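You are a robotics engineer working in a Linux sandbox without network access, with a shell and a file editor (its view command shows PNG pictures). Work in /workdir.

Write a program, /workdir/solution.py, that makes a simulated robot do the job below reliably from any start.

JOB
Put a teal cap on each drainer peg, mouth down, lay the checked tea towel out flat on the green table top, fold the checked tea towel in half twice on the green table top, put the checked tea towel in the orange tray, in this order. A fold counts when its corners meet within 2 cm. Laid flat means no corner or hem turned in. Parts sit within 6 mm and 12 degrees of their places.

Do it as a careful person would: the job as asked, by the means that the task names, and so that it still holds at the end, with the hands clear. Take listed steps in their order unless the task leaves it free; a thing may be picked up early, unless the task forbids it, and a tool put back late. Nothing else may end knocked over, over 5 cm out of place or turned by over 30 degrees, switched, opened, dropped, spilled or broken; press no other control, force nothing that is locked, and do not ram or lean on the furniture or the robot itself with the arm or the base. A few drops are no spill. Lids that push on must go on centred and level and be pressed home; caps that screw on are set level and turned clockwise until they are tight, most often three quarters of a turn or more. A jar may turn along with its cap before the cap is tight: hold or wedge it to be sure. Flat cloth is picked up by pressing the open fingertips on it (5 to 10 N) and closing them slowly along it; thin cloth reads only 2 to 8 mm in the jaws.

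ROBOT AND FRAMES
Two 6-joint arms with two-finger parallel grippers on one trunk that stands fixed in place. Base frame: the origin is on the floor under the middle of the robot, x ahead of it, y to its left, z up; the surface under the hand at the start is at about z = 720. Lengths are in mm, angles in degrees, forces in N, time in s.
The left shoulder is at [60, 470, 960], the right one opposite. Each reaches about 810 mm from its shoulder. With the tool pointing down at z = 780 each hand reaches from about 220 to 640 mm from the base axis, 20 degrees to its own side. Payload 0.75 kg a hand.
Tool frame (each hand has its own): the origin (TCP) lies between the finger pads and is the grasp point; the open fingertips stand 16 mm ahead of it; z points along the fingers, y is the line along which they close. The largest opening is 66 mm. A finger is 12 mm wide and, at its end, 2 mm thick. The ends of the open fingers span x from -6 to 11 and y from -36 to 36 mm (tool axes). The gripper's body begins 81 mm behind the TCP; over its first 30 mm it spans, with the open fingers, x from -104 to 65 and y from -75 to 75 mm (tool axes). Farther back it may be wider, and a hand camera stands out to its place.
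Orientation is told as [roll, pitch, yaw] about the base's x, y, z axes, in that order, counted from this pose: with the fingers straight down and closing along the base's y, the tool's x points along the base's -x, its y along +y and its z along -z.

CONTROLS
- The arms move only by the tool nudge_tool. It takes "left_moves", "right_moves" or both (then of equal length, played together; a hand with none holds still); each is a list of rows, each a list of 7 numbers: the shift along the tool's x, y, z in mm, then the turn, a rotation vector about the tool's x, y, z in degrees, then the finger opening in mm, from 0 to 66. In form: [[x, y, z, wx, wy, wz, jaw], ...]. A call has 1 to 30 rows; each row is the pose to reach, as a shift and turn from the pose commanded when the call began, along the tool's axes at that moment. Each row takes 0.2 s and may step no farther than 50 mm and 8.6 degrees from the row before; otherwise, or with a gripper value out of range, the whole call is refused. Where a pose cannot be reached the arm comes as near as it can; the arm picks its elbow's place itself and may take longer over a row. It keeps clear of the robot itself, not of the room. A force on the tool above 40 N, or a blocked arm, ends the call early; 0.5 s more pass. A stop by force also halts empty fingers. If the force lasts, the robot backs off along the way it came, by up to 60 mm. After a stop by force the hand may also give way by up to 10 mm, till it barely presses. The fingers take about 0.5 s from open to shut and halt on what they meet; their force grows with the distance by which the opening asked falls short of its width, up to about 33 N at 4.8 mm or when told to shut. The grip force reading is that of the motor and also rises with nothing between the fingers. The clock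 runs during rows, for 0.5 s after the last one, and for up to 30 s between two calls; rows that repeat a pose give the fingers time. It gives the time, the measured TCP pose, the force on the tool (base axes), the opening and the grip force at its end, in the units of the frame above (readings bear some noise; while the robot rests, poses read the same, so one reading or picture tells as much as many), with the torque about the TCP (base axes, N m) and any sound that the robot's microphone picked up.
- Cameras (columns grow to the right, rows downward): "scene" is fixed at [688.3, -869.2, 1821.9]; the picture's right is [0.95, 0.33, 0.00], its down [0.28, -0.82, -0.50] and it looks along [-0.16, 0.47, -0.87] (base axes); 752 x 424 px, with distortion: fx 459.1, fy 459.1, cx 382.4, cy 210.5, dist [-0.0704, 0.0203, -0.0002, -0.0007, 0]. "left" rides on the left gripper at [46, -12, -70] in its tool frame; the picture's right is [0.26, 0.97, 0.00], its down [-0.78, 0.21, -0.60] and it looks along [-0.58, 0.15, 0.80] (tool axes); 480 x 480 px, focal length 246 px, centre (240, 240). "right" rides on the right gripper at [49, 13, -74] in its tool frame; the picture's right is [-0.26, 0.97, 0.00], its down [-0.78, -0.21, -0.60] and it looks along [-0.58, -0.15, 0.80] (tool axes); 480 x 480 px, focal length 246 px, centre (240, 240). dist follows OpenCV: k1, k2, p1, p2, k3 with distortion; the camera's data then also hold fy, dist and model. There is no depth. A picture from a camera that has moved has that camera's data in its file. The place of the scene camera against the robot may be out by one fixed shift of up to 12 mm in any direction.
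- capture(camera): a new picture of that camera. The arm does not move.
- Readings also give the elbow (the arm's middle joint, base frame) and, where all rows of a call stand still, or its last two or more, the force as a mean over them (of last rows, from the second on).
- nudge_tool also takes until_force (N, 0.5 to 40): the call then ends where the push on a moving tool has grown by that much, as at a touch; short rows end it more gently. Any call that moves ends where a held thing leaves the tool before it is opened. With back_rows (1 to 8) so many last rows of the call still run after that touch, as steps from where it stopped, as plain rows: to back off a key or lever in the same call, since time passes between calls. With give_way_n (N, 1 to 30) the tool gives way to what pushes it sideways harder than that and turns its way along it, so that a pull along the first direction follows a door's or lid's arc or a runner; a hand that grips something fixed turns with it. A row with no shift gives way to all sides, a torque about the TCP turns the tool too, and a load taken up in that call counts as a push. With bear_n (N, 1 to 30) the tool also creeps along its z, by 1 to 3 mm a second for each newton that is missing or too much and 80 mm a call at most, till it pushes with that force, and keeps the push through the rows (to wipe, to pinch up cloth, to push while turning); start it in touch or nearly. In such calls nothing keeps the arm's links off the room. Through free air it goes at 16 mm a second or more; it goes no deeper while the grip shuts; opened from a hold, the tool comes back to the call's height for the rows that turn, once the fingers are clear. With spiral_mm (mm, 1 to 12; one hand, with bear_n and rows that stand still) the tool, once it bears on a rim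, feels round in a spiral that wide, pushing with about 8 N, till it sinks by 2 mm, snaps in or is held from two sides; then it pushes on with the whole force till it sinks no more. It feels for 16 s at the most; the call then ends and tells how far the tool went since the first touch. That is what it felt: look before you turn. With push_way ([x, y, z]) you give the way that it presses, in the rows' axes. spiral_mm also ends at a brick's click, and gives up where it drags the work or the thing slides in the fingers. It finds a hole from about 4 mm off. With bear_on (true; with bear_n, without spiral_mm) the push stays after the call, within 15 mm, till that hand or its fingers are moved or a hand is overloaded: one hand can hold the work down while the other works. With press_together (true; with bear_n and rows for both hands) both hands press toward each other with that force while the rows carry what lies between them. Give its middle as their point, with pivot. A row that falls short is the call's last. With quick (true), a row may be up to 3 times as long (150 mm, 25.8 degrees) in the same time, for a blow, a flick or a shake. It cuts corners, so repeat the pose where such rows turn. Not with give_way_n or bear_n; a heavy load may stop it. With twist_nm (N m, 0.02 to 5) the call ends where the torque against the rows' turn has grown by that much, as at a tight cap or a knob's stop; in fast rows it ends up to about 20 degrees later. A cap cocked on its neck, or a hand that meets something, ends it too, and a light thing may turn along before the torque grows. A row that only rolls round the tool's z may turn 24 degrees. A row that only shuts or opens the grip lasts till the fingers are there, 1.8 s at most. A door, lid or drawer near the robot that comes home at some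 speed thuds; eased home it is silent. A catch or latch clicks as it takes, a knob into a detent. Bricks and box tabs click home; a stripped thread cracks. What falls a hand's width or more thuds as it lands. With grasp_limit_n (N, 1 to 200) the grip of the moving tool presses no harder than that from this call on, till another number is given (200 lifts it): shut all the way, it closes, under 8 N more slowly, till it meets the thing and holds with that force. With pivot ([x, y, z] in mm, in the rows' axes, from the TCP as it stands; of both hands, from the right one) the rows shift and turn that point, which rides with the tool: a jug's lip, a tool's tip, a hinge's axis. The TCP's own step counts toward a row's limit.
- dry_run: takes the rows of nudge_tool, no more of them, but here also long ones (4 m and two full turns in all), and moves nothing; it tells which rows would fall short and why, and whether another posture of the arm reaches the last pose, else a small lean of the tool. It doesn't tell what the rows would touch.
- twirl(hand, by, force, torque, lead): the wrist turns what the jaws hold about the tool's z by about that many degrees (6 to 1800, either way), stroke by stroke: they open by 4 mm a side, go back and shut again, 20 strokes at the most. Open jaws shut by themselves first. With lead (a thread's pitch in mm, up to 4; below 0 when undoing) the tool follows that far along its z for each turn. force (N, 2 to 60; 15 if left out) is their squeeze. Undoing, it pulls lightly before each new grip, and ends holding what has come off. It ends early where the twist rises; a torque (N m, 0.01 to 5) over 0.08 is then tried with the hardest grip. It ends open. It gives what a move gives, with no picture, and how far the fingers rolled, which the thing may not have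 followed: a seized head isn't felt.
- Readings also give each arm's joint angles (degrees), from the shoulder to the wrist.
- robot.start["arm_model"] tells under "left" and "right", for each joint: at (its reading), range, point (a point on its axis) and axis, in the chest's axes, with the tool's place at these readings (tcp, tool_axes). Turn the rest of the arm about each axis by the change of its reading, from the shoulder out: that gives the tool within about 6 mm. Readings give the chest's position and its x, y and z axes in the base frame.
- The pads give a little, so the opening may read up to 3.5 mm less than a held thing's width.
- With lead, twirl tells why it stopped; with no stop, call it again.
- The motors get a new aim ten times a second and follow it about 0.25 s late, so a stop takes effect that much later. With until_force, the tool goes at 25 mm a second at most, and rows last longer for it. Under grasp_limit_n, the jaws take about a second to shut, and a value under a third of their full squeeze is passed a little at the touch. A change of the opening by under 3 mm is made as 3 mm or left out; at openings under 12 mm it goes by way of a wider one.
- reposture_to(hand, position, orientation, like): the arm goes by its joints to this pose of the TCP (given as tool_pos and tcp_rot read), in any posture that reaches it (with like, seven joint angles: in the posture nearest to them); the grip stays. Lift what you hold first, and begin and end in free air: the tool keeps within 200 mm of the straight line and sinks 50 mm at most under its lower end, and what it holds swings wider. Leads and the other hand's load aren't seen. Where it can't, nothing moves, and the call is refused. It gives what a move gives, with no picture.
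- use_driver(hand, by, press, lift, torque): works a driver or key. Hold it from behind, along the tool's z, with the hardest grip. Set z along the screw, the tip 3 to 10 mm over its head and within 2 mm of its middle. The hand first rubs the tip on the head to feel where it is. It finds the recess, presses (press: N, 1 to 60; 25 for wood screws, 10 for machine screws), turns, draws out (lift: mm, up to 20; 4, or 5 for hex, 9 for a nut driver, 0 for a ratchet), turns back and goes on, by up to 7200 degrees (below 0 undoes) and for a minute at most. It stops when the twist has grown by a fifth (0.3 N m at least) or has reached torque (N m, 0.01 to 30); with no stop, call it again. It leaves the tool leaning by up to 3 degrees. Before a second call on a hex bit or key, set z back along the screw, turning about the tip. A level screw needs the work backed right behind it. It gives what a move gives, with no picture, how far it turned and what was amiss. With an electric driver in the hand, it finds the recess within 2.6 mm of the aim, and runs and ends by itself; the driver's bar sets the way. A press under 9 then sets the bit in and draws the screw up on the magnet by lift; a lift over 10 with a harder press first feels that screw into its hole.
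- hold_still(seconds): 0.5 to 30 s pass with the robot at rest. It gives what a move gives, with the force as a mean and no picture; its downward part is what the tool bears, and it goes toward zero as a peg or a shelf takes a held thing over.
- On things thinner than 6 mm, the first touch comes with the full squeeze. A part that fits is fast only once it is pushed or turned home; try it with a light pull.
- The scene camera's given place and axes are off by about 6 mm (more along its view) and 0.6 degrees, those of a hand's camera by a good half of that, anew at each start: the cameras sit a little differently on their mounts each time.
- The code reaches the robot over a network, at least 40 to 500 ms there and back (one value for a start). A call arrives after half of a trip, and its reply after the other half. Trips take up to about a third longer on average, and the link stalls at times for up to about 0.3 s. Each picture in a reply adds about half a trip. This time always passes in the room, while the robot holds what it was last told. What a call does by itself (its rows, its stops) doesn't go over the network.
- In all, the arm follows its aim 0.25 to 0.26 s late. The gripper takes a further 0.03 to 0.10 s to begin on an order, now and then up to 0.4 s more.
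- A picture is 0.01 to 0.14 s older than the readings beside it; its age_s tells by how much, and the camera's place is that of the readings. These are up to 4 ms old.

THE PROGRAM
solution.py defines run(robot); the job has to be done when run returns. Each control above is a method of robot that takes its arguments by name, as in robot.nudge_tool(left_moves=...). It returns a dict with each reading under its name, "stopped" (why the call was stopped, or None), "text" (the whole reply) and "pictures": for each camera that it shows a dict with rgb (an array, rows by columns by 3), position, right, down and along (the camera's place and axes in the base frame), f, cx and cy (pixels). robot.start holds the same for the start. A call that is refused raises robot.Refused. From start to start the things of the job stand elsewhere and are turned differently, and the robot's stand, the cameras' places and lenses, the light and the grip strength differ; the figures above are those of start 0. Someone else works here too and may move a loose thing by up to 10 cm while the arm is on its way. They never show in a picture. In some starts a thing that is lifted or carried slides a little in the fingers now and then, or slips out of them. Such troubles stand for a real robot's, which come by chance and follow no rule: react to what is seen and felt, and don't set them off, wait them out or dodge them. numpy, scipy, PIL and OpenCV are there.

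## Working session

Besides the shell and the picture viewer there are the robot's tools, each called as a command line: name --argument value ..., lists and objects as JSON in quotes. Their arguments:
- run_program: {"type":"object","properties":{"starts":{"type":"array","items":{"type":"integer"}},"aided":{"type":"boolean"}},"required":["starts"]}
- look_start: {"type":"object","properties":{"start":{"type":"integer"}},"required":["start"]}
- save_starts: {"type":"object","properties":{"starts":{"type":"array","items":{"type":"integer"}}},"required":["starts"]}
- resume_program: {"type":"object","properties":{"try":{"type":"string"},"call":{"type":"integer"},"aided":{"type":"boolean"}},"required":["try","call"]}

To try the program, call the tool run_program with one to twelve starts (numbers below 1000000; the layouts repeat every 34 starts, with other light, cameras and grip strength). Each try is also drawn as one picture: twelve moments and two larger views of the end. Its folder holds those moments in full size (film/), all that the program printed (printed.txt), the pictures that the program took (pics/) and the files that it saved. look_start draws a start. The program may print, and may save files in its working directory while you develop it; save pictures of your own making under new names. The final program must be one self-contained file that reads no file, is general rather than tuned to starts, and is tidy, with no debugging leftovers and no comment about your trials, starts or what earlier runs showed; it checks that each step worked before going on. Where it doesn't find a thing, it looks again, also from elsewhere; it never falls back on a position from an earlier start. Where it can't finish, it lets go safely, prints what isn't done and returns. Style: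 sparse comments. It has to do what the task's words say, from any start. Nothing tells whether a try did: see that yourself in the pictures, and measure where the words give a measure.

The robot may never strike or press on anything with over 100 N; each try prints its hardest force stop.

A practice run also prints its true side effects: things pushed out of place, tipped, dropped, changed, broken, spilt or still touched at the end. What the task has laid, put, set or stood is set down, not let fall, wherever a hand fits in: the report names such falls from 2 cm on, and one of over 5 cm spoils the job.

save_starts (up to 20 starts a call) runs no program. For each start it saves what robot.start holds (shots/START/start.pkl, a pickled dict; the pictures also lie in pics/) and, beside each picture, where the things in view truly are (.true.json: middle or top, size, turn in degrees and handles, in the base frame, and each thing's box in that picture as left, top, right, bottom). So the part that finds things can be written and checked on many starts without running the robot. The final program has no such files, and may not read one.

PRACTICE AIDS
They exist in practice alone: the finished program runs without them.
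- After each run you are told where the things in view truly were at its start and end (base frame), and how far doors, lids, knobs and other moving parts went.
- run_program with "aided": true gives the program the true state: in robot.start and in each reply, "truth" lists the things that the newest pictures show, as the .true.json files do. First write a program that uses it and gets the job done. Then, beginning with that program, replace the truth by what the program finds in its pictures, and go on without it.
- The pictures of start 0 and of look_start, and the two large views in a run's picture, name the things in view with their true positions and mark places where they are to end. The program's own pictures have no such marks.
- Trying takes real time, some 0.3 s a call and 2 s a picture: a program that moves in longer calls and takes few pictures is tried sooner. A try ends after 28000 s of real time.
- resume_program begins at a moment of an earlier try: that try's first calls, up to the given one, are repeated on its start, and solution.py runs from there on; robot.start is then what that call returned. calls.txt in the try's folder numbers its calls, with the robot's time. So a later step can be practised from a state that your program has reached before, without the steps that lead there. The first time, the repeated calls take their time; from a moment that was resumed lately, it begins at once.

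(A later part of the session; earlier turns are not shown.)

```bash
cd /workdir && cat dev/fold.py
```

```text
    def close_up(self, sides, z):
        return Cloth([self.rig.look(side) for side in sides], self.rig, z, 0)

    def lay_out_strip(self):
        """Turns the strip so that both hands can point at its near end from the sides; gives its corners."""
        goal = np.array([527., 22., -18.])
        for _ in range(6):
            cloth = self.inspect()
            place = cloth.fit(STRIP)
            place[2] = wrap(place[2] + 60, 180) - 60
            if (np.abs(place - goal) < [20, 25, 7]).all():
                return self.outline(STRIP, cloth)[1]
            if abs(place[2]) > 45:
                self.swivel(cloth, np.r_[place[:2], place[2] % 180], goal + [-5, 0, 180], (130, -40), .3)
            else:
                self.swivel(cloth, place, goal, (130, 40))
        raise Trouble('the folded towel does not slide into place')

    def lead(self, legs):
        """Runs both hands through legs of poses, taking out after each leg what the left one has strayed."""
        stray = np.zeros(3)
        for left, right in legs:
            self.hands.drag({'left': [shifted(T, -stray) for T in left], 'right': right}, dict.fromkeys(SIDES, 0))
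            stray += .6 * (self.hands['left'].tip()[:3, 3] - left[-1][:3, 3])
            peek('lead', self.left, left[-1])

    def trace_hem(self, bend, corner, spot, u):
        """The right hand raises the crease; the left one's lower finger enters under the end and runs along it to the spot."""
        left, right, n = self.left, self.right, across(u)
        crease = right.arm.tip()[:2, 3]

        def tent(t):
            return right.at(crease + t * (12 * n + 8 * u), 17 + 36 * t, right.way(crease, n, 12 + 6 * t), 36 - 21 * t)

        def on_end(c, a):
            return bend + c * unit(corner - bend) + a * u

        def stance(p, askew):
            way = heading(bearing(-n) + askew * wrap(bearing(left.way(p, u)) - bearing(-n)))
            return way, 37, 20 * askew, 66

        c, d = 48, 22
        outside = on_end(c + 12, -22)
        self.hands.follow({'right': [tent(0), tent(1)]}, 10)
        self.hands.move('left', left.at(outside + 30 * n, 90, left.way(outside, u, 25), 50, 0, 66), jaw=66)
        left.feel_table(outside, *stance(outside, 1))
        self.hands.move('left', left.at(outside, 8, *stance(outside, 1)), 4)
        peek('raised', left)
        stops = np.array([[*outside, 8, 1, 1], [*on_end(c + 6, -8), 2.5, 1, 1], [*on_end(c, 13), 2.5, 1, 1],
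                          [*on_end(c + 30, d), 3, 1, 1], [*on_end(norm(corner - bend) - 45, d + 3), 4, .6, 1],
                          [*spot - 8 * n, 4, 0, .4], [*spot, 3, 0, 0]])
        legs = [np.linspace(a, b, 6 + 3 * (b[4] < 1))[1:] for a, b in zip(stops, stops[1:])]
        self.lead([([left.at(s[:2], s[2], *stance(s[:2], s[4])) for s in leg], [tent(s[3]) for s in leg]) for leg in legs])
        return left.clamp(spot, 3, 9, -n, 37)

    def carry(self, holds, u, stops, step):
        """Moves both hands, pointing at each other, through stops: (along, height, slope, flip)."""
        self.hands.follow({hand.side: [hand.at(p + a * u, h, hand.way(p + a * u, hand.sign * across(u), 18), slope,
                                               min(flip, 174 - 4 * hand.sign)) for a, h, slope, flip in stops]
                           for hand, p in zip((self.left, self.right), holds)}, step)

    def release(self, holds, u):
        """One hand after the other lowers its hold, opens a little and draws its fingers out, the left one under the corner."""
        for hand, spot, height, askew in ((self.right, holds[1], 21, 0), (self.left, holds[0], 13, .9)):
            way, flipped = hand.sign * across(u), hand.arm.tip()[:2, 0] @ u > 0
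            stance = hand.way(spot, way, 18), 41 - 3 * hand.sign, (174 - 4 * hand.sign) * flipped
            self.hands.move(hand.side, hand.at(spot, height, *stance), 8, settle=1.2 if hand is self.left else 0)
            peek('down', hand)
            self.hands.set_jaws({hand.side: 14}, 3)
            peek('open', hand)
            self.hands.follow({hand.side: [hand.at(spot - out * way + askew * flipped * on * u, height + up, *stance)
                                           for out, on, up in ((28, 28, 2), (52, 36, 55))]}, 10)
        peek('laid', self.left)

    def withdraw(self, centre, stances):
        self.hands.follow({hand.side: [hand.at(centre - [40, 170 * hand.sign], 180, heading(90 * hand.sign), slope, flip)
                                       for slope, flip in stances] for hand in (self.left, self.right)})

    def take_end(self):
        """Takes the strip's near end by its crease and by its open corners; gives the holds, these two spots and the strip's way."""
        for _ in range(4):
            corners = self.lay_out_strip()
            u = unit(corners[1] - corners[0] + corners[2] - corners[3])
            n = across(u)
            self.hands.follow({hand.side: [hand.at(p + 55 * (u - hand.sign * n), 130, heading(90 * hand.sign), 65)]
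                               for hand, p in ((self.left, corners[3]), (self.right, corners[0]))}, jaws=dict.fromkeys(SIDES, 66))
            hems, tube = self.close_up(['left'], 724), self.close_up(['right'], 727)
            corner, bend = hems.corner_near(corners[3], n - u, 25), tube.corner_near(corners[0], -n - u, 25)
            peek('found', self, corner, bend, u)
            if corner is None or bend is None:
                continue
            crease = tube.edge(bend + 30 * u + 40 * n, -n)
            way = self.right.way(crease, n, 12)
            if self.right.scoop(crease, way, 10, 13, 34, 44) <= 1:
                self.right.let_go(crease, way)
                continue
            peek('crease', self.right)
            width = self.trace_hem(bend, corner, hems.edge(corner + 34 * u - 40 * n, n) - 23 * n, u)
            peek('clamped', self.left)
            holds = np.array([self.hands[s].tip()[:2, 3] for s in SIDES]) + [0 * n, 6 * n]
            self.carry(holds, u, [(0, 48, 38, 0)], 12)
            flap = self.flap() if width > 1 else None
            if flap is not None:
                return holds, corner, bend, u, flap
            self.release(holds, u)
        raise Trouble('the end of the folded towel cannot be taken')

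    def flap(self):
        """How far the corner stands out beside the left fingers; None if a layer has stayed on the table."""
        view, tip = self.rig.look('left'), self.left.arm.tip()
        eye = apply(np.linalg.inv(tip), view.T[:3, 3])
        rays = view.rays(pixels(morph(view.pale & ~view.hidden, cv2.MORPH_OPEN, 1))) @ tip[:3, :3]
        points = (eye + rays * (-22 - eye[2]) / rays[:, 2:])[:, :2]
        points = points[(np.abs(points - [28, 4]) < 22).all(1)]
        peek('lifted', self.left, view, points[points[:, 1] > points[:, 1].max() - .5, 0].mean() if len(points) and points[:, 1].max() < 19 else None)
        if not len(points) or points[:, 1].max() > 19:
            return None
        return points[points[:, 1] > points[:, 1].max() - .5, 0].mean()

    def fold_across(self):
        """Carries the near end up, which draws the far end in, then over and down onto the far end."""
        holds, corner, bend, u, flap = self.take_end()
        n = across(u)
        back = (270 - holds[:, 0].min()) / u[0]
        self.carry(holds, u, [(max(back, 0) + 8, 130, 22, 45), (back, 285, 15, 85)], 20)
        self.check_hold(SIDES)
        self.carry(holds, u, [(back + a, *b) for a, *b in V['loop']], 20)
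        far = corner + (back + 272) * u + 19 * n
        seen = self.close_up(SIDES, 724)
        found = seen.corner_near(far, u + n, 35)
        end = None if found is None else seen.corner_near(found - 152 * n - 3 * u, u - n, 20)
        peek('high', self, far, found, end)
        far = far if found is None else found
        a, b = unit(bend - corner), unit(-152 * n - 3 * u if end is None else end - far)
        mirror = np.outer(b, a) - np.outer(across(b), across(a))
        u = -mirror @ u
        n = across(u)
        holds = far - (16.5 + flap / 2) * u - 31 * n + [0 * u, mirror @ (holds[1] - holds[0]) + 3 * n]
        self.land(holds, u, far)

    def land(self, holds, u, far):
        """Lowers the carried end onto the far one, aiming anew at that one's corner from close by."""
        self.carry(holds, u, [(-16, 70, 37, 178), (-5, 34, 42, 178)], 12)
        found = self.close_up(['left'], 722.5).corner_near(far, u + across(u), 25)
        peek('low', self, far, found, u)
        holds = holds + (0 if found is None else found - far)
        self.carry(holds, u, [(-2, 21, 42, 178)], 8)
        self.release(holds, u)
        self.withdraw(holds.mean(0), ((40, 150), (60, 100), (70, 50), (70, 0)))
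        self.middle = holds.mean(0) - 60 * u

    def fold_again(self):
        if self.folds() == 1:
            self.fold_across()
        if self.folds() != 2:
            raise Trouble('the second fold has not come out')

    def take_packet(self):
        """Turns the folded towel's crease toward the tray and takes it there with the right hand."""
        goal, climb = np.array([518., 65., 75.]), 2.5
        for _ in range(6):
            cloth = self.inspect()
            place = cloth.fit(PACKET)
            place[2] = wrap(place[2] - 45, 180) + 45
            if (np.abs(place - goal) > [30, 30, 13]).any():
                self.swivel(cloth, place, goal, (75, 40))
                continue
            v = heading(place[2])
            spot = place[:2] - PACKET[0] / 2 * v
            self.hands.park('left')
            self.hands.move('right', self.right.at(spot - 50 * v + 20 * across(v), 110, v, 60), jaw=66)
            crease = self.close_up(['right'], 732).edge(spot + 40 * v, -v)
            peek('packet', self, crease - spot, v)
            if norm(crease - spot) > 20:
                continue
            if self.right.scoop(crease, v, 21, 19, V['slope'], 56, climb) > 2:
                return v
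            self.right.let_go(crease, v)
            climb = 0
        raise Trouble('the folded towel cannot be taken')

    def draw_into_tray(self):
        """Draws the folded towel by its crease over the rim and along the tray."""
        v, right = self.take_packet(), self.right
        peek('taken', right)
        scene = [self.rig.look('scene')]
        if not self.rig.tray_in_place(scene) and not self.rig.locate_tray(scene):
            raise Trouble('the tray is not in sight')
        start, centre, y = right.arm.tip()[:2, 3], self.rig.tray[:2], heading(self.rig.tray[2] % 180)
        aside = (centre - start - 200 * v) @ across(y) * across(y)
        self.hands.move('right', right.at(start - 12 * v, 48, v, 40), 15)
        self.check_hold(['right'])
        self.hands.follow({'right': [right.at(centre + a * y + k * aside, 100, y, slope)
                                     for a, k, slope in ((170, 1 / 4, 50), (60, 1 / 8, 52))]}, 15)
        peek('rim', right)
        self.hands.follow({'right': [right.at(centre + a * y, h, y, slope)
                                     for a, h, slope in ((-30, 80, 52), (-80, 40, 55), (-112, 20, 58))]}, 12)
        peek('in', right)
        jaws = [8, 16, 24, 30]
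        self.hands.drag({'right': [right.at(centre - 112 * y, 20, y, 58, 0, w) for w in jaws]}, {'right': 0}, {'right': jaws})
        self.hands.follow({'right': [right.at(centre - a * y, h, y, slope, 0, 30)
                                     for a, h, slope in ((131, 32, 62), (145, 65, 62), (150, 130, 70))]}, 10)

    def in_tray(self):
        """Looks down on the tray; gives the share of the folded towel that lies in it, and whether none hangs out."""
        views = []
        for offset, z in (([-120, 0], 930), ([-140, 90], 1000), ([-140, -90], 1000)):
            self.hands.move('right', self.right.arm.eased(pose([*self.rig.tray[:2] + offset, z], 0, -5)), 40, 66)
            views += [self.rig.look('right'), self.rig.look('scene')]
            if self.rig.tray_in_place(views) or self.rig.locate_tray(views):
                cloth = Cloth(views, self.rig, 735.)
                inside = depth_inside(cloth.points, rectangle(self.rig.tray, TRAY_SIZE)) > -15
                return inside.sum() * cloth.plan.step ** 2 / PACKET.prod(), inside.all()
        raise Trouble('the tray is not in sight')

    def put_away(self):
        share, whole = self.in_tray()
        if share < .02:
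            self.draw_into_tray()
            share, whole = self.in_tray()
            peek('end', self.right, share, whole)
        if share < .6 or not whole:
            raise Trouble('the towel does not lie in the tray')
```

```bash
cd /workdir && cat dev/core.py
```

```text
"""Caps onto the drainer pegs, then the tea towel: laid flat, folded twice, put in the tray."""
import itertools

import cv2
import numpy as np
from scipy.ndimage import binary_fill_holes, distance_transform_edt, map_coordinates
from scipy.optimize import least_squares, minimize
from scipy.spatial.transform import Rotation

SIDES = ('left', 'right')
UP = np.array([0., 0., 1.])
TABLE_Z = 720.
TABLE_SIZE = (580., 1180.)
BOARD_Z = 728.
BOARD_SIZE = (170., 300.)
TRAY_Z, TRAY_RIM = 724., 750.
TRAY_SIZE = (300., 230.)
TIP = np.array([3.7, 0., 16.])
BODY = np.array(list(itertools.product((-104, 65), (-75, 75), (-81, -111)))) - TIP
DEADBAND = np.array([.27, .35, .42, .15, .1, .25])
STIFFNESS = np.array([60., 265., 227., 15., 37., 15.])


class Trouble(Exception):
    pass


# ---------------------------------------------------------------- geometry

def norm(v):
    return np.linalg.norm(v, axis=-1)


def unit(v):
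    v = np.asarray(v, float)
    return v / np.maximum(norm(v), 1e-9)[..., None]


def heading(deg):
    return np.array([np.cos(np.radians(deg)), np.sin(np.radians(deg))])


def bearing(v):
    return np.degrees(np.arctan2(v[1], v[0]))


def wrap(deg, period=360):
    return (deg + period / 2) % period - period / 2


def across(v):
    return np.stack([-v[..., 1], v[..., 0]], -1)


def at_height(xy, z):
    xy = np.asarray(xy, float)[..., :2]
    return np.concatenate([xy, np.broadcast_to(z, xy.shape[:-1])[..., None]], -1)


def turn(rotvec):
    return cv2.Rodrigues(np.radians(np.asarray(rotvec, float)))[0]


def rotvec(R):
    return Rotation.from_matrix(R).as_rotvec(degrees=True)


def frame(p=(0, 0, 0), R=np.eye(3)):
    T = np.eye(4)
    T[:3, :3], T[:3, 3] = R, p
    return T


def nudged(x):
    return frame(x[:3], turn(x[3:6]))


def apply(T, points):
    return np.asarray(points, float) @ T[:3, :3].T + T[:3, 3]


def shifted(T, by):
    return frame(T[:3, 3] + by, T[:3, :3])


def pose(p, yaw=0., lean=0., roll=0.):
    """Fingertip pose: the camera faces along yaw, and the fingers lean that way from the vertical."""
    return frame(p, turn([0, 0, yaw]) @ turn([0, -lean, 0]) @ turn([roll, 0, 0]) @ np.diag([-1., 1., -1.]))


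def blend(A, B, t):
    R = turn(t * rotvec(B[:3, :3] @ A[:3, :3].T)) @ A[:3, :3]
    return frame(A[:3, 3] + t * (B[:3, 3] - A[:3, 3]), R)


def rectangle(place, size):
    u = heading(place[2])
    signs = np.array([[-1, -1], [1, -1], [1, 1], [-1, 1]])
    return np.array(place[:2]) + (signs * size / 2) @ np.array([u, across(u)])


def depth_inside(points, corners):
    """How far points lie within a convex, counter-clockwise polygon (below 0: outside)."""
    inward = across(unit(np.roll(corners, -1, 0) - corners))
    return ((np.asarray(points)[..., None, :2] - corners) * inward).sum(-1).min(-1)


def sample(image, uv, outside=0.):
    return map_coordinates(image, [uv[..., 1], uv[..., 0]], order=1, cval=outside)


def disc(radius):
    return cv2.getStructuringElement(cv2.MORPH_ELLIPSE, (2 * radius + 1,) * 2)


def morph(mask, op, radius):
    return cv2.morphologyEx(mask.astype(np.uint8), op, disc(radius)) > 0


def blobs(mask, least):
    count, labels, stats, _ = cv2.connectedComponentsWithStats(mask.astype(np.uint8), connectivity=4)
    order = sorted(range(1, count), key=lambda i: -stats[i, 4])
    return [labels == i for i in order if stats[i, 4] >= least]


def pixels(mask):
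    return np.argwhere(mask)[:, ::-1].astype(float)


# ---------------------------------------------------------------- arms

class Arm:
    """Joint model of one arm, with the offsets that lie between its readings and the truth."""
    JOINTS = [0, 1, 3, 4, 5, 6]

    def __init__(self, side, start):
        model = start['arm_model'][side]
        chest = np.array(start['chest position'])
        self.side = side
        self.rest = np.array(model['at'])[self.JOINTS]
        self.limits = np.array(model['range'])[self.JOINTS]
        self.axes = unit(np.array(model['axis'])[self.JOINTS])
        self.points = np.array(model['point'])[self.JOINTS] + chest
        self.tool = frame(model['tcp'] + chest, Rotation.from_matrix(np.array(model['tool_axes']).T).as_matrix())
        self.shoulder = self.points[1]
        self.error = np.zeros(15)
        self.mount_error = np.zeros(6)
        self.mount = None
        self.jaw = 66.
        self.q = self.rest
        self.read(start)
        self.aim = self.q.copy()
        self.goal = self.tip()
        self.parked = pose([330, 420 if side == 'left' else -420, 900])

    def chain(self, q):
        T, axes, points = np.eye(4), [], []
        for axis, point, angle in zip(self.axes, self.points, q - self.rest):
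            axes.append(T[:3, :3] @ axis)
            points.append(apply(T, point))
            R = turn(axis * angle)
            T = T @ frame(point - R @ point, R)
        return T @ self.tool, np.array(axes), np.array(points)

    def true_tool(self, q, error=None):
        error = self.error if error is None else error
        offsets = error[:6].copy()
        if error[12:].any():
            T, _, points = self.chain(q)
            outward = unit((points[4] - self.shoulder)[:2])
            offsets[[1, 2, 4]] += error[12:] * ((T[:2, 3] - points[[1, 2, 4], :2]) @ outward) / 300
        R = turn(error[9:12])
        return frame(self.shoulder - R @ self.shoulder + error[6:9], R) @ self.chain(q + offsets)[0]

    def tip(self, q=None):
        return self.true_tool(self.q if q is None else q) @ frame(TIP)

    def bulk(self):
        """Convex lumps that together cover the arm."""
        tool, points = self.true_tool(self.q), self.chain(self.q)[2]
        spine = np.r_[points[[1, 2, 4]], [apply(tool, [0, 0, -130])]]
        cube = np.array(list(itertools.product((-1, 1), repeat=3)))
        lumps = [bead + 42 * cube for a, b in zip(spine, spine[1:]) for bead in np.linspace(a, b, 5)]
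        lumps.append(apply(tool, cube * [90, 78, 45] + [-20, 0, -120]))
        return lumps + [apply(tool, finger_points(FINGER_HULL, sign, self.width)) for sign in (-1, 1)]

    def solve(self, goal, q, as_read=False):
        """Joint readings, found from q on, that bring the fingertips to the goal; None if there are none."""
        for _ in range(40):
            tool, axes, points = self.chain(q if as_read else q + self.error[:6])
            T = tool if as_read else self.tip(q)
            miss = np.r_[goal[:3, 3] - T[:3, 3], 200 * np.radians(rotvec(goal[:3, :3] @ T[:3, :3].T))]
            if norm(miss) < .05:
                inside = (q > self.limits[:, 0] + 2) & (q < self.limits[:, 1] - 2)
                return q if as_read or (inside.all() and q[2] > 10) else None
            J = np.r_[np.cross(axes, T[:3, 3] - points).T, 200 * axes.T]
            step = np.degrees(np.linalg.solve(J.T @ J + 4 * np.eye(6), J.T @ miss))
            q = q + step * min(1, 20 / np.abs(step).max())
        return None

    def overreach(self, T):
        """By how much the wrist lies too far out for the arm's length or the shoulder's stop."""
        wrist = T[:3, 3] - 216 * T[:3, 2] - self.shoulder
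        return max(norm(wrist) - 572, np.hypot(max(norm(wrist[:2]) - 300, 0), min(wrist[2] - 57, 0)) - 288)

    def eased(self, T, axis=None):
        """Swings the hand about its fingertips, about the axis if one is given, as far as the reach asks."""
        if axis is None:
            axis = np.cross(unit(at_height(T[:3, 3] - self.shoulder, 0)), UP)
        for angle, sign in itertools.product(range(42), (1, -1)):
            swung = frame(T[:3, 3], turn(axis * sign * angle) @ T[:3, :3])
            if self.overreach(swung) < 0:
                return swung
        raise Trouble('the %s hand cannot reach %s' % (self.side, T[:3, 3].round()))

    def read(self, reply):
        name = self.side + '_'
        angles = np.array(reply[name + 'joint angles'])[self.JOINTS]
        T = self.chain(angles)[0]
        T[:3, 3] = reply[name + 'tool_pos']
        fine = self.solve(T, angles, as_read=True)
        self.q = angles if fine is None or np.abs(fine - angles).max() > .3 else fine
        self.width = reply[name + 'width']
        peek('force', self, reply)

    def joint_path(self, poses):
        q, path = self.q, []
        for T in poses:
            q = self.solve(T, q)
            if q is None:
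                raise Trouble('the %s hand cannot reach %s' % (self.side, T[:3, 3].round()))
            path.append(q)

    def aims(self, path):
        """Commands that lead each joint by what its friction holds it back."""
        lead, last, aims = np.clip(self.aim - self.q, -DEADBAND, DEADBAND), self.q, []
        for q in path:
            moving = np.abs(q - last) > DEADBAND / 3
            lead = np.where(moving, np.sign(q - last) * DEADBAND, lead)
            last = np.where(moving, q, last)
            aims.append(q + lead)
        return aims

    def strain(self, q, force):
        """By how much the commands must lead the joints for the fingertips to push with that force."""
        tool, axes, points = self.chain(q)
        return np.degrees(np.cross(axes, apply(tool, TIP) - points) @ force / 1000 / STIFFNESS)

    def rows(self, aims, jaws):
        back = np.linalg.inv(self.chain(self.aim)[0])
        steps = [back @ self.chain(q)[0] for q in aims]
        return [[*map(float, T[:3, 3]), *map(float, rotvec(T[:3, :3])), float(jaw)] for T, jaw in zip(steps, jaws)]


class Hands:
    """Moves one or both hands; poses are those of the point between the fingertips."""

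    def __init__(self, robot):
        self.robot = robot
        self.arms = {side: Arm(side, robot.start) for side in SIDES}

    def __getitem__(self, side):
        return self.arms[side]

    def send(self, aims, jaws=None, free=True, **options):
        jaws = {s: (jaws or {}).get(s, [self[s].jaw] * len(aims[s])) for s in aims}
        reply = self.robot.nudge_tool(**{s + '_moves': self[s].rows(aims[s], jaws[s]) for s in aims}, **options)
        for side, arm in self.arms.items():
            before = arm.q
            arm.read(reply)
            if side in aims:
                arm.jaw = jaws[side][-1]
                arm.aim = arm.q.copy() if reply['stopped'] else aims[side][-1]
                if free:
                    lead = np.clip(arm.aim - arm.q, -2 * DEADBAND, 2 * DEADBAND)
                    arm.aim = arm.q + np.where(np.abs(arm.q - before) > .2, (lead + np.sign(lead) * DEADBAND) / 2, lead)
        return reply

    def follow(self, paths, step=30., jaws=None, settle=0.):
        """Runs the hands together through their lists of poses, easing in and out."""
        keys = {s: [self[s].tip()] + list(path) for s, path in paths.items()}
        legs = [max(max(norm(k[i + 1][:3, 3] - k[i][:3, 3]) / step,
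                        norm(rotvec(k[i + 1][:3, :3] @ k[i][:3, :3].T)) / 6, 1e-3) for k in keys.values())
                for i in range(len(next(iter(keys.values()))) - 1)]
        marks = np.r_[0, np.cumsum(legs)]
        speeds = np.ones(int(np.ceil(marks[-1])) + 1)
        speeds[[0, -1]] = .5
        places = np.interp(np.cumsum(speeds) / speeds.sum() * marks[-1], marks, np.arange(len(marks)))
        aims = {}
        for side, k in keys.items():
            poses = [blend(k[min(int(t), len(legs) - 1)], k[min(int(t) + 1, len(legs))], t - min(int(t), len(legs) - 1))
                     for t in places]
            aims[side] = self[side].aims(self[side].joint_path(poses))
        ease = int(max(norm(self[s].tip(a[0])[:3, 3] - self[s].tip(self[s].aim)[:3, 3]) for s, a in aims.items()) / 36)
        aims = {s: [*np.linspace(self[s].aim, a[0], ease + 2)[1:-1], *a] for s, a in aims.items()}
        for i in range(0, len(places) + ease, 30):
            part = {s: a[i:i + 30] for s, a in aims.items()}
            reply = self.send(part, {s: [w] * len(part[s]) for s, w in (jaws or {}).items()})
            astray = max(norm(self[s].tip()[:3, 3] - self[s].tip(part[s][-1])[:3, 3]) for s in part)
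            if reply['stopped'] or astray > 45:
                raise Trouble('a move was cut short: %s' % reply['stopped'])
        for side in keys:
            self[side].goal = keys[side][-1]
        if settle:
            self.settle(list(keys), settle)

    def move(self, side, goal, step=30., jaw=None, settle=0.):
        self.follow({side: [goal]}, step, None if jaw is None else {side: jaw}, settle)

    def settle(self, sides, within):
        for _ in range(5):
            aims = {}
            for arm in map(self.arms.get, sides):
                off = (arm.goal[:3, 3] - arm.tip()[:3, 3]) * [1, 1, .5]
                if norm(off) > within:
                    miss = arm.joint_path([shifted(arm.tip(), off)])[0] - arm.q
                    lead = np.sign(miss) * np.maximum(np.sign(miss) * (arm.aim - arm.q), .6 * DEADBAND)
                    aims[arm.side] = [np.where(np.abs(miss) > .07, arm.q + miss + lead, arm.aim)] * 2
            if not aims:
                return
            self.send(aims)

    def press(self, goals, force):
        """Lowers the fingertips onto the goals and leaves them pressing down there."""
        aims = {}
        for side, goal in goals.items():
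            arm = self[side]
            way = [blend(arm.tip(), goal, t) for t in (.3, .6, .85, 1)]
            aims[side] = arm.aims(arm.joint_path(way))
            aims[side] += [aims[side][-1] + t * arm.strain(aims[side][-1], -force * UP) for t in (.4, .8, 1, 1)]
            arm.goal = goal
        return self.send(aims, free=False)

    def drag(self, paths, forces, jaws=None):
        """Runs the hands through one pose a row, each pressing down with its force."""
        aims = {s: [q + self[s].strain(q, -forces[s] * UP) for q in self[s].aims(self[s].joint_path(path + path[-1:]))]
                for s, path in paths.items()}
        for i in range(0, len(next(iter(aims.values()))), 30):
            widths = {s: [*w, w[-1]][i:i + 30] for s, w in (jaws or {}).items()}
            if self.send({s: a[i:i + 30] for s, a in aims.items()}, widths, free=False)['stopped']:
                break

    def rise(self, sides, by):
        self.follow({s: [shifted(self[s].tip(), by * UP)] for s in sides}, 15)

    def park(self, *sides):
        self.follow({s: [self[s].parked] for s in sides}, 40, dict.fromkeys(sides, 66))

    def set_jaws(self, widths, rows=1, free=True, **options):
        aims = {s: [self[s].aim] * (rows + 1) for s in widths}
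        jaws = {s: [*np.linspace(self[s].jaw, w, rows + 1)[1:], w] for s, w in widths.items()}
        return self.send(aims, jaws, free, **options)

    def set_down(self):
        """Lowers what the hands hold till it touches, and opens them."""
        aims = {}
        for side, arm in self.arms.items():
            if arm.jaw == 0 and arm.width > 1:
                T = arm.tip()
                room = max(min(T[2, 3], apply(T, BODY)[:, 2].min()) - TABLE_Z - 6, 0)
                aims[side] = arm.aims(arm.joint_path([arm.eased(shifted(T, -h * UP)) for h in np.linspace(0, room, 20)]))
< truncated lines 363-464 >
...t(points, T)
        return uv, across(unit(self.project(points + ways, T) - uv))

    def mask_fingers(self):
        T = self.arm.mount @ nudged(self.arm.mount_error)
        mask = np.zeros(self.hidden.shape, np.uint8)
        for sign in (-1, 1):
            uv = self.project(finger_points(FINGER_HULL, sign, self.width), T)
            cv2.fillConvexPoly(mask, cv2.convexHull(np.clip(uv, -9000, 9000).astype(np.int32)), 1)
        mask[int(.86 * len(mask)):] = 1
        self.hidden = morph(mask, cv2.MORPH_DILATE, 2)

    def mask_arm(self, arm):
        mask = np.zeros(self.hidden.shape, np.uint8)
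        for lump in arm.bulk():
            ahead = (lump - self.T[:3, 3]) @ self.T[:3, 2] > 15
            if ahead.sum() > 2:
                uv = np.clip(self.project(lump[ahead]), -9000, 9000)
                cv2.fillConvexPoly(mask, cv2.convexHull(uv.astype(np.int32)), 1)
        self.hidden = self.hidden | morph(mask, cv2.MORPH_DILATE, 2)


class Plan:
    """A level grid onto which pictures are projected."""

    def __init__(self, corners, margin, step):
        self.low, self.step = np.min(corners, 0)[:2] - margin, step
        axes = map(np.arange, self.low, np.max(corners, 0)[:2] + margin, (step, step))
        self.points = np.stack(np.meshgrid(*axes), -1)

    def of(self, view, image, z):
        points = at_height(self.points, z)
        uv = view.project(points).astype(np.float32)
        return cv2.remap(image.astype(np.float32), uv, None, cv2.INTER_LINEAR), view.sees(points)

    def at(self, image, xy):
        return sample(image, (xy - self.low) / self.step)

    def vote(self, views, verdict, z):
        """The verdict (1, -1, or 0 for none) on each point, led by the view that shows it sharpest."""
        votes = 0.
        for view in views:
            value, seen = self.of(view, verdict(view), z)
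            rays = at_height(self.points, z) - view.T[:3, 3]
            votes = votes + seen * value * (view.f[0] * rays[..., 2] / norm(rays) ** 2) ** 6
        return np.sign(votes) * (np.abs(votes) > 1e-6)

    def fit(self, verdicts, size):
        """Centre and angle of the rectangle of that size whose verdicts add up to most."""
        verdicts = verdicts.astype(np.float32)
        middle, steps = np.median(self.points[verdicts > 0], 0), np.arange(-420, 420, 3.)

        def best_at(angle):
            u = heading(angle)
            grid = middle + steps[None, :, None] * u + steps[:, None, None] * across(u)
            sums = cv2.boxFilter(self.at(verdicts, grid), -1, tuple(int(s / 6) * 2 + 1 for s in size), normalize=False)
            return sums.max(), *grid.reshape(-1, 2)[sums.argmax()], angle

        rough = max(map(best_at, range(-90, 90, 4)))[3]
        return np.array(max(map(best_at, rough + np.arange(-3, 3.1, .5)))[1:])


def steepest(image, uv, normals, reach):
    """Where the image rises most along each normal, and by how much."""
    steps = np.arange(-reach - .75, reach + .76, .25)
    values = sample(image, uv[:, None] + steps[:, None] * normals[:, None], np.nan)
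    rise = np.nan_to_num(values[:, 6:] - values[:, :-6], nan=-1e3)
    best = rise.argmax(1)
    inner = (best > 0) & (best < rise.shape[1] - 1) & np.isfinite(values).all(1)
    return uv + steps[best + 3][:, None] * normals, np.where(inner, rise.max(1), 0.)


# ---------------------------------------------------------------- calibration

class Rig:
    """Finds the table, the draining board and the true poses of arms and cameras from the edges they show."""
    ARM_SPREAD = [.7, .7, .7, 3, 2, 3, 4, 4, 4, .4, .4, .4, .3, .3, .3]
    MOUNT_SPREAD = [5, 5, 5, .35, .35, .35]
    SCENE_SPREAD = [10, 10, 14, .6, .6, .6, 1.]

    def __init__(self, robot, hands):
        self.robot, self.hands = robot, hands
        self.table, self.board, self.tray = np.zeros((3, 3))
        self.scene_error = np.zeros(7)
        self.views, self.finger_edges = [], {}

    def look(self, name):
        picture = self.robot.capture(camera=name)['pictures'][name]
        arm = self.hands.arms.get(name)
        view = View(name, picture, arm)
        if arm:
            view.mount = np.linalg.inv(arm.chain(view.q)[0]) @ view.given
            if arm.mount is None:
                arm.mount = view.mount
        self.place(view)
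        for other in self.hands.arms.values():
            if other is not arm and self.finger_edges:
                view.mask_arm(other)
        return view

    def place(self, view):
        view.T, view.f = self.camera(view, self.packed())
        if view.arm:
            view.mask_fingers()

    def packed(self):
        arms = [np.r_[self.hands[s].error, self.hands[s].mount_error] for s in SIDES]
        return np.r_[arms[0], arms[1], self.scene_error, self.table, self.board]

    def unpack(self, x):
        for side, part in zip(SIDES, (x[:21], x[21:42])):
            self.hands[side].error, self.hands[side].mount_error = part[:15], part[15:]
        self.scene_error, self.table, self.board = x[42:49], x[49:52], x[52:55]

    def camera(self, view, x):
        if not view.arm:
            return view.given @ nudged(x[42:48]), view.given_f * (1 + x[48] / 100)
        part = x[21 * SIDES.index(view.name):]
        return view.arm.true_tool(view.q, part[:15]) @ view.mount @ nudged(part[15:21]), view.given_f

    @staticmethod
    def lines(x):
        """Ends of the table's and the board's edges; seen from above, the green lies on their left."""
        table = at_height(rectangle(x[49:52], TABLE_SIZE), TABLE_Z)
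        board = at_height(rectangle(x[52:55], BOARD_SIZE)[::-1], BOARD_Z)
        return np.r_[table, board], np.r_[np.roll(table, -1, 0), np.roll(board, -1, 0)]

    def outline(self):
        return rectangle(self.table, TABLE_SIZE)

    def guess_table(self, view):
        felt = blobs(morph(view.green, cv2.MORPH_OPEN, 2), 400)
        if not felt:
            return False
        low, high = np.percentile(view.ground(pixels(np.any(felt, 0))), [.1, 99.9], axis=0)
        self.table = np.array([high[0] - TABLE_SIZE[0] / 2, (low[1] + high[1]) / 2, 0.])
        return abs(high[1] - low[1] - TABLE_SIZE[1]) < 90

    def guess_board(self, view):
        wood = pixels((view.wood | view.teal) & ~view.hidden)
        wood = wood[depth_inside(view.ground(wood), self.outline()) > 20].astype(int)
        mask = np.zeros(view.wood.shape, bool)
        mask[wood[:, 1], wood[:, 0]] = True
        for blob in blobs(morph(mask, cv2.MORPH_OPEN, 3), 800):
            centre, size, angle = cv2.minAreaRect(view.ground(pixels(blob), BOARD_Z).astype(np.float32))
            if np.abs(np.sort(size) - BOARD_SIZE).max() < 45:
                self.board = np.r_[centre, wrap(angle + (0 if size[0] < size[1] else 90), 180)]
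                return True
        return False

    def survey(self):
        hands = self.hands
        self.unpack(np.zeros_like(self.packed()))
        self.finger_edges = {}
        table = board = False
        for right in ([330, -400, 1020], [300, -560, 1000], [420, -250, 1020], [230, -330, 1050]):
            hands.follow({'left': [pose([330, 260, 980], 0, -15)], 'right': [pose(right, 0, -20)]}, 40)
            scene, above = self.look('scene'), self.look('right')
            table = table or self.guess_table(scene)
            board = table and (self.guess_board(scene) or self.guess_board(above))
            if board:
                break
        else:
            raise Trouble('the table and the draining board are not in sight')
        self.views = [scene, above, self.look('left')]
        t, b = at_height(self.table, TABLE_Z), at_height(self.board, TABLE_Z)
        for left, right in ((pose(t + [-150, 400, 150], 50), pose(b + [20, -20, 150], 60)),
                            (pose(t + [-20, 300, 120], -35, 25), pose(b + [-30, 0, 90], 0)),
                            (pose(t + [-160, 220, 140], -75, 5), pose(b + [30, 0, 150], -60)),
                            (pose(t + [-110, 400, 170], -150, -10), pose(b + [50, 230, 130], 55, 25)),
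                            (pose(t + [-140, 440, 110], -20, 0), pose(b + [130, 120, 180], 150, -10))):
            hands.follow({'left': [left], 'right': [right]}, 40)
            self.views += [self.look(side) for side in SIDES]
        if np.median(self.calibrate()) > 1.5:
            raise Trouble('the cameras do not agree on the table')
        if not self.locate_tray(self.views):
            raise Trouble('the tray is not in sight')

    def locate_tray(self, views):
        plan = Plan(self.outline(), 0, 2.)
        orange = plan.vote(views, lambda view: view.orange * 1. - view.green, TRAY_RIM)
        orange[depth_inside(plan.points, self.outline()) < 20] = 0
        if (orange > 0).sum() * plan.step ** 2 < .3 * np.prod(TRAY_SIZE):
            return False
        self.tray = plan.fit(orange, TRAY_SIZE)
        return True

    def tray_in_place(self, views):
        plan = Plan(rectangle(self.tray, TRAY_SIZE), 0, 3.)
        bare = plan.vote(views, lambda view: view.green * 2. - 1, TRAY_RIM) > 0
        return (bare & (depth_inside(plan.points, rectangle(self.tray, TRAY_SIZE)) > 8)).sum() * plan.step ** 2 < 400

    def fit_fingers(self, side):
        views = [v for v in self.views if v.name == side]
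        arm, view = self.hands[side], views[0]
        light = np.sqrt(np.mean([np.minimum(v.bright, 140) for v in views], 0))
        points, ways = finger_outline(view.width)
        _, normals = view.normals(points, ways, arm.mount)
        shifts = np.array(list(itertools.product(np.arange(-15, 15.1, 1.5), repeat=3)))
        uv = view.project(points - (shifts @ arm.mount[:3, :3].T)[:, None], arm.mount)
        score = np.clip(sample(light, uv + 2.5 * normals) - sample(light, uv - 2.5 * normals), -2, 2).mean(1)
        arm.mount_error = np.r_[shifts[score.argmax()], 0, 0, 0]
        uv, normals = view.normals(points, ways, arm.mount @ nudged(arm.mount_error))
        self.finger_edges[side] = view, points, steepest(light ** 2, uv, normals, 4)[0], normals

    def match_roughly(self, view, gate):
        """Pairs the wooden rims of the green with the nearest edge of the model that faces the same way."""
        soft = cv2.GaussianBlur(view.green.astype(np.float32), (0, 0), 2)
        uv = pixels(view.green & ~morph(view.green, cv2.MORPH_ERODE, 1) & ~view.hidden)[::3]
        outward = -unit(np.stack([sample(cv2.Sobel(soft, -1, *d), uv) for d in ((1, 0), (0, 1))], -1))
        wood, green = view.wood.astype(np.float32), view.green.astype(np.float32)
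        keep = np.max([sample(wood, uv + d * outward) for d in (2, 3, 5)], 0) > .5
        keep &= sample(green, uv - 5 * outward) > .5
        uv, outward = uv[keep], outward[keep]
        line, share, points, ways = self.edge_samples(view, 4)
        if not len(uv) or not len(line):
            return line[:0], share[:0], uv[:0], uv[:0]
        model, normals = view.normals(points, ways)
        gaps = norm(uv[:, None] - model) + 1e4 * (outward @ normals.T < .9)
        nearest, keep = gaps.argmin(1), gaps.min(1) < gate
        nearest = nearest[keep]
        return line[nearest], share[nearest], uv[keep], normals[nearest]

    def edge_samples(self, view, spacing):
        starts, ends = self.lines(self.packed())
        counts = (norm(ends - starts) / spacing).astype(int)
        line = np.repeat(np.arange(8), counts)
        share = np.concatenate([np.linspace(.01, .99, n) for n in counts])
        points = starts[line] + share[:, None] * (ends - starts)[line]
        keep = (points - view.T[:3, 3]) @ view.T[:3, 2] > 30
        keep &= np.abs(view.project(points) - view.centre).max(1) < 1.3 * view.centre.max()
        return line[keep], share[keep], points[keep], unit(ends - starts)[line[keep]]

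    def match_finely(self, view, reach):
        line, share, points, ways = self.edge_samples(view, 3)
        uv, normals = view.normals(points, ways)
        apart = np.diff(np.floor(np.cumsum(np.r_[0, norm(np.diff(uv, axis=0))]) / 6), prepend=-1) > 0
        found, rise = steepest(view.smooth[..., 0], uv, normals, reach)
        wood, green = view.wood.astype(np.float32), view.green.astype(np.float32)
        keep = apart & (rise > 4) & view.sees(points)
        keep &= np.max([sample(wood, found + d * normals) for d in (1.5, 2.5)], 0) > .5
        keep &= np.max([sample(green, found - d * normals) for d in (4, 8, 12)], 0) > .5
        return line[keep], share[keep], found[keep], normals[keep]

    def edge_misses(self, view, match, x):
        line, share, uv, normals = match
        starts, ends = self.lines(x)
        points = starts[line] + share[:, None] * (ends - starts)[line]
        return ((view.project(points, *self.camera(view, x)) - uv) * normals).sum(1)

    def adjust(self, matches, tolerance, rounds=2):
        spread = np.r_[(self.ARM_SPREAD + self.MOUNT_SPREAD) * 2, self.SCENE_SPREAD, 1e4, 1e4, 1., 1e4, 1e4, 1e3]
        x = self.packed()

        def finger_misses(side, x):
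            view, points, uv, normals = self.finger_edges[side]
            T = view.arm.mount @ nudged(x[21 * SIDES.index(side) + 15:])
            return 2 * ((view.project(points, T) - uv) * normals).sum(1)

        terms = [(lambda x, v=v, m=m: self.edge_misses(v, m, x), v.name, tolerance, .4 / max(tolerance, 1))
                 for v, m in zip(self.views, matches) if len(m[0])]
        terms += [(lambda x, s=s: finger_misses(s, x), s, 2., 1.) for s in self.finger_edges]
        columns = {'left': range(21), 'right': range(21, 42), 'scene': range(42, 49)}
        for _ in range(rounds):
            H, g = np.diag(spread ** -2.), x / spread ** 2
            for misses, name, scale, weight in terms:
                r = misses(x)
                J = np.zeros((len(r), len(x)))
                for i in [*columns[name], *range(49, 55)]:
                    J[:, i] = (misses(x + .01 * np.eye(len(x))[i]) - r) / .01
                w = weight ** 2 / (1 + (r / scale) ** 2)
                H, g = H + J.T @ (w[:, None] * J), g + J.T @ (w * r)
            x = x - np.linalg.solve(H, g)
        self.unpack(x)
        for view in self.views:
            self.place(view)

    def calibrate(self):
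        """Fits everything to the views gathered so far; gives the usual miss of their edges in pixels."""
        for side in SIDES:
            if side not in self.finger_edges and any(v.name == side for v in self.views):
                self.fit_fingers(side)
        for view in self.views:
            self.place(view)
        for gate in (55, 40, 25, 12):
            self.adjust([self.match_roughly(v, gate) for v in self.views], gate / 4)
        for reach in (5, 3):
            matches = [self.match_finely(v, reach) for v in self.views]
            self.adjust(matches, 1.)
        for arm in self.hands.arms.values():
            arm.goal = arm.tip()
        return [np.median(np.abs(self.edge_misses(v, m, self.packed()))) if len(m[0]) > 10 else np.inf
                for v, m in zip(self.views, matches)]
```

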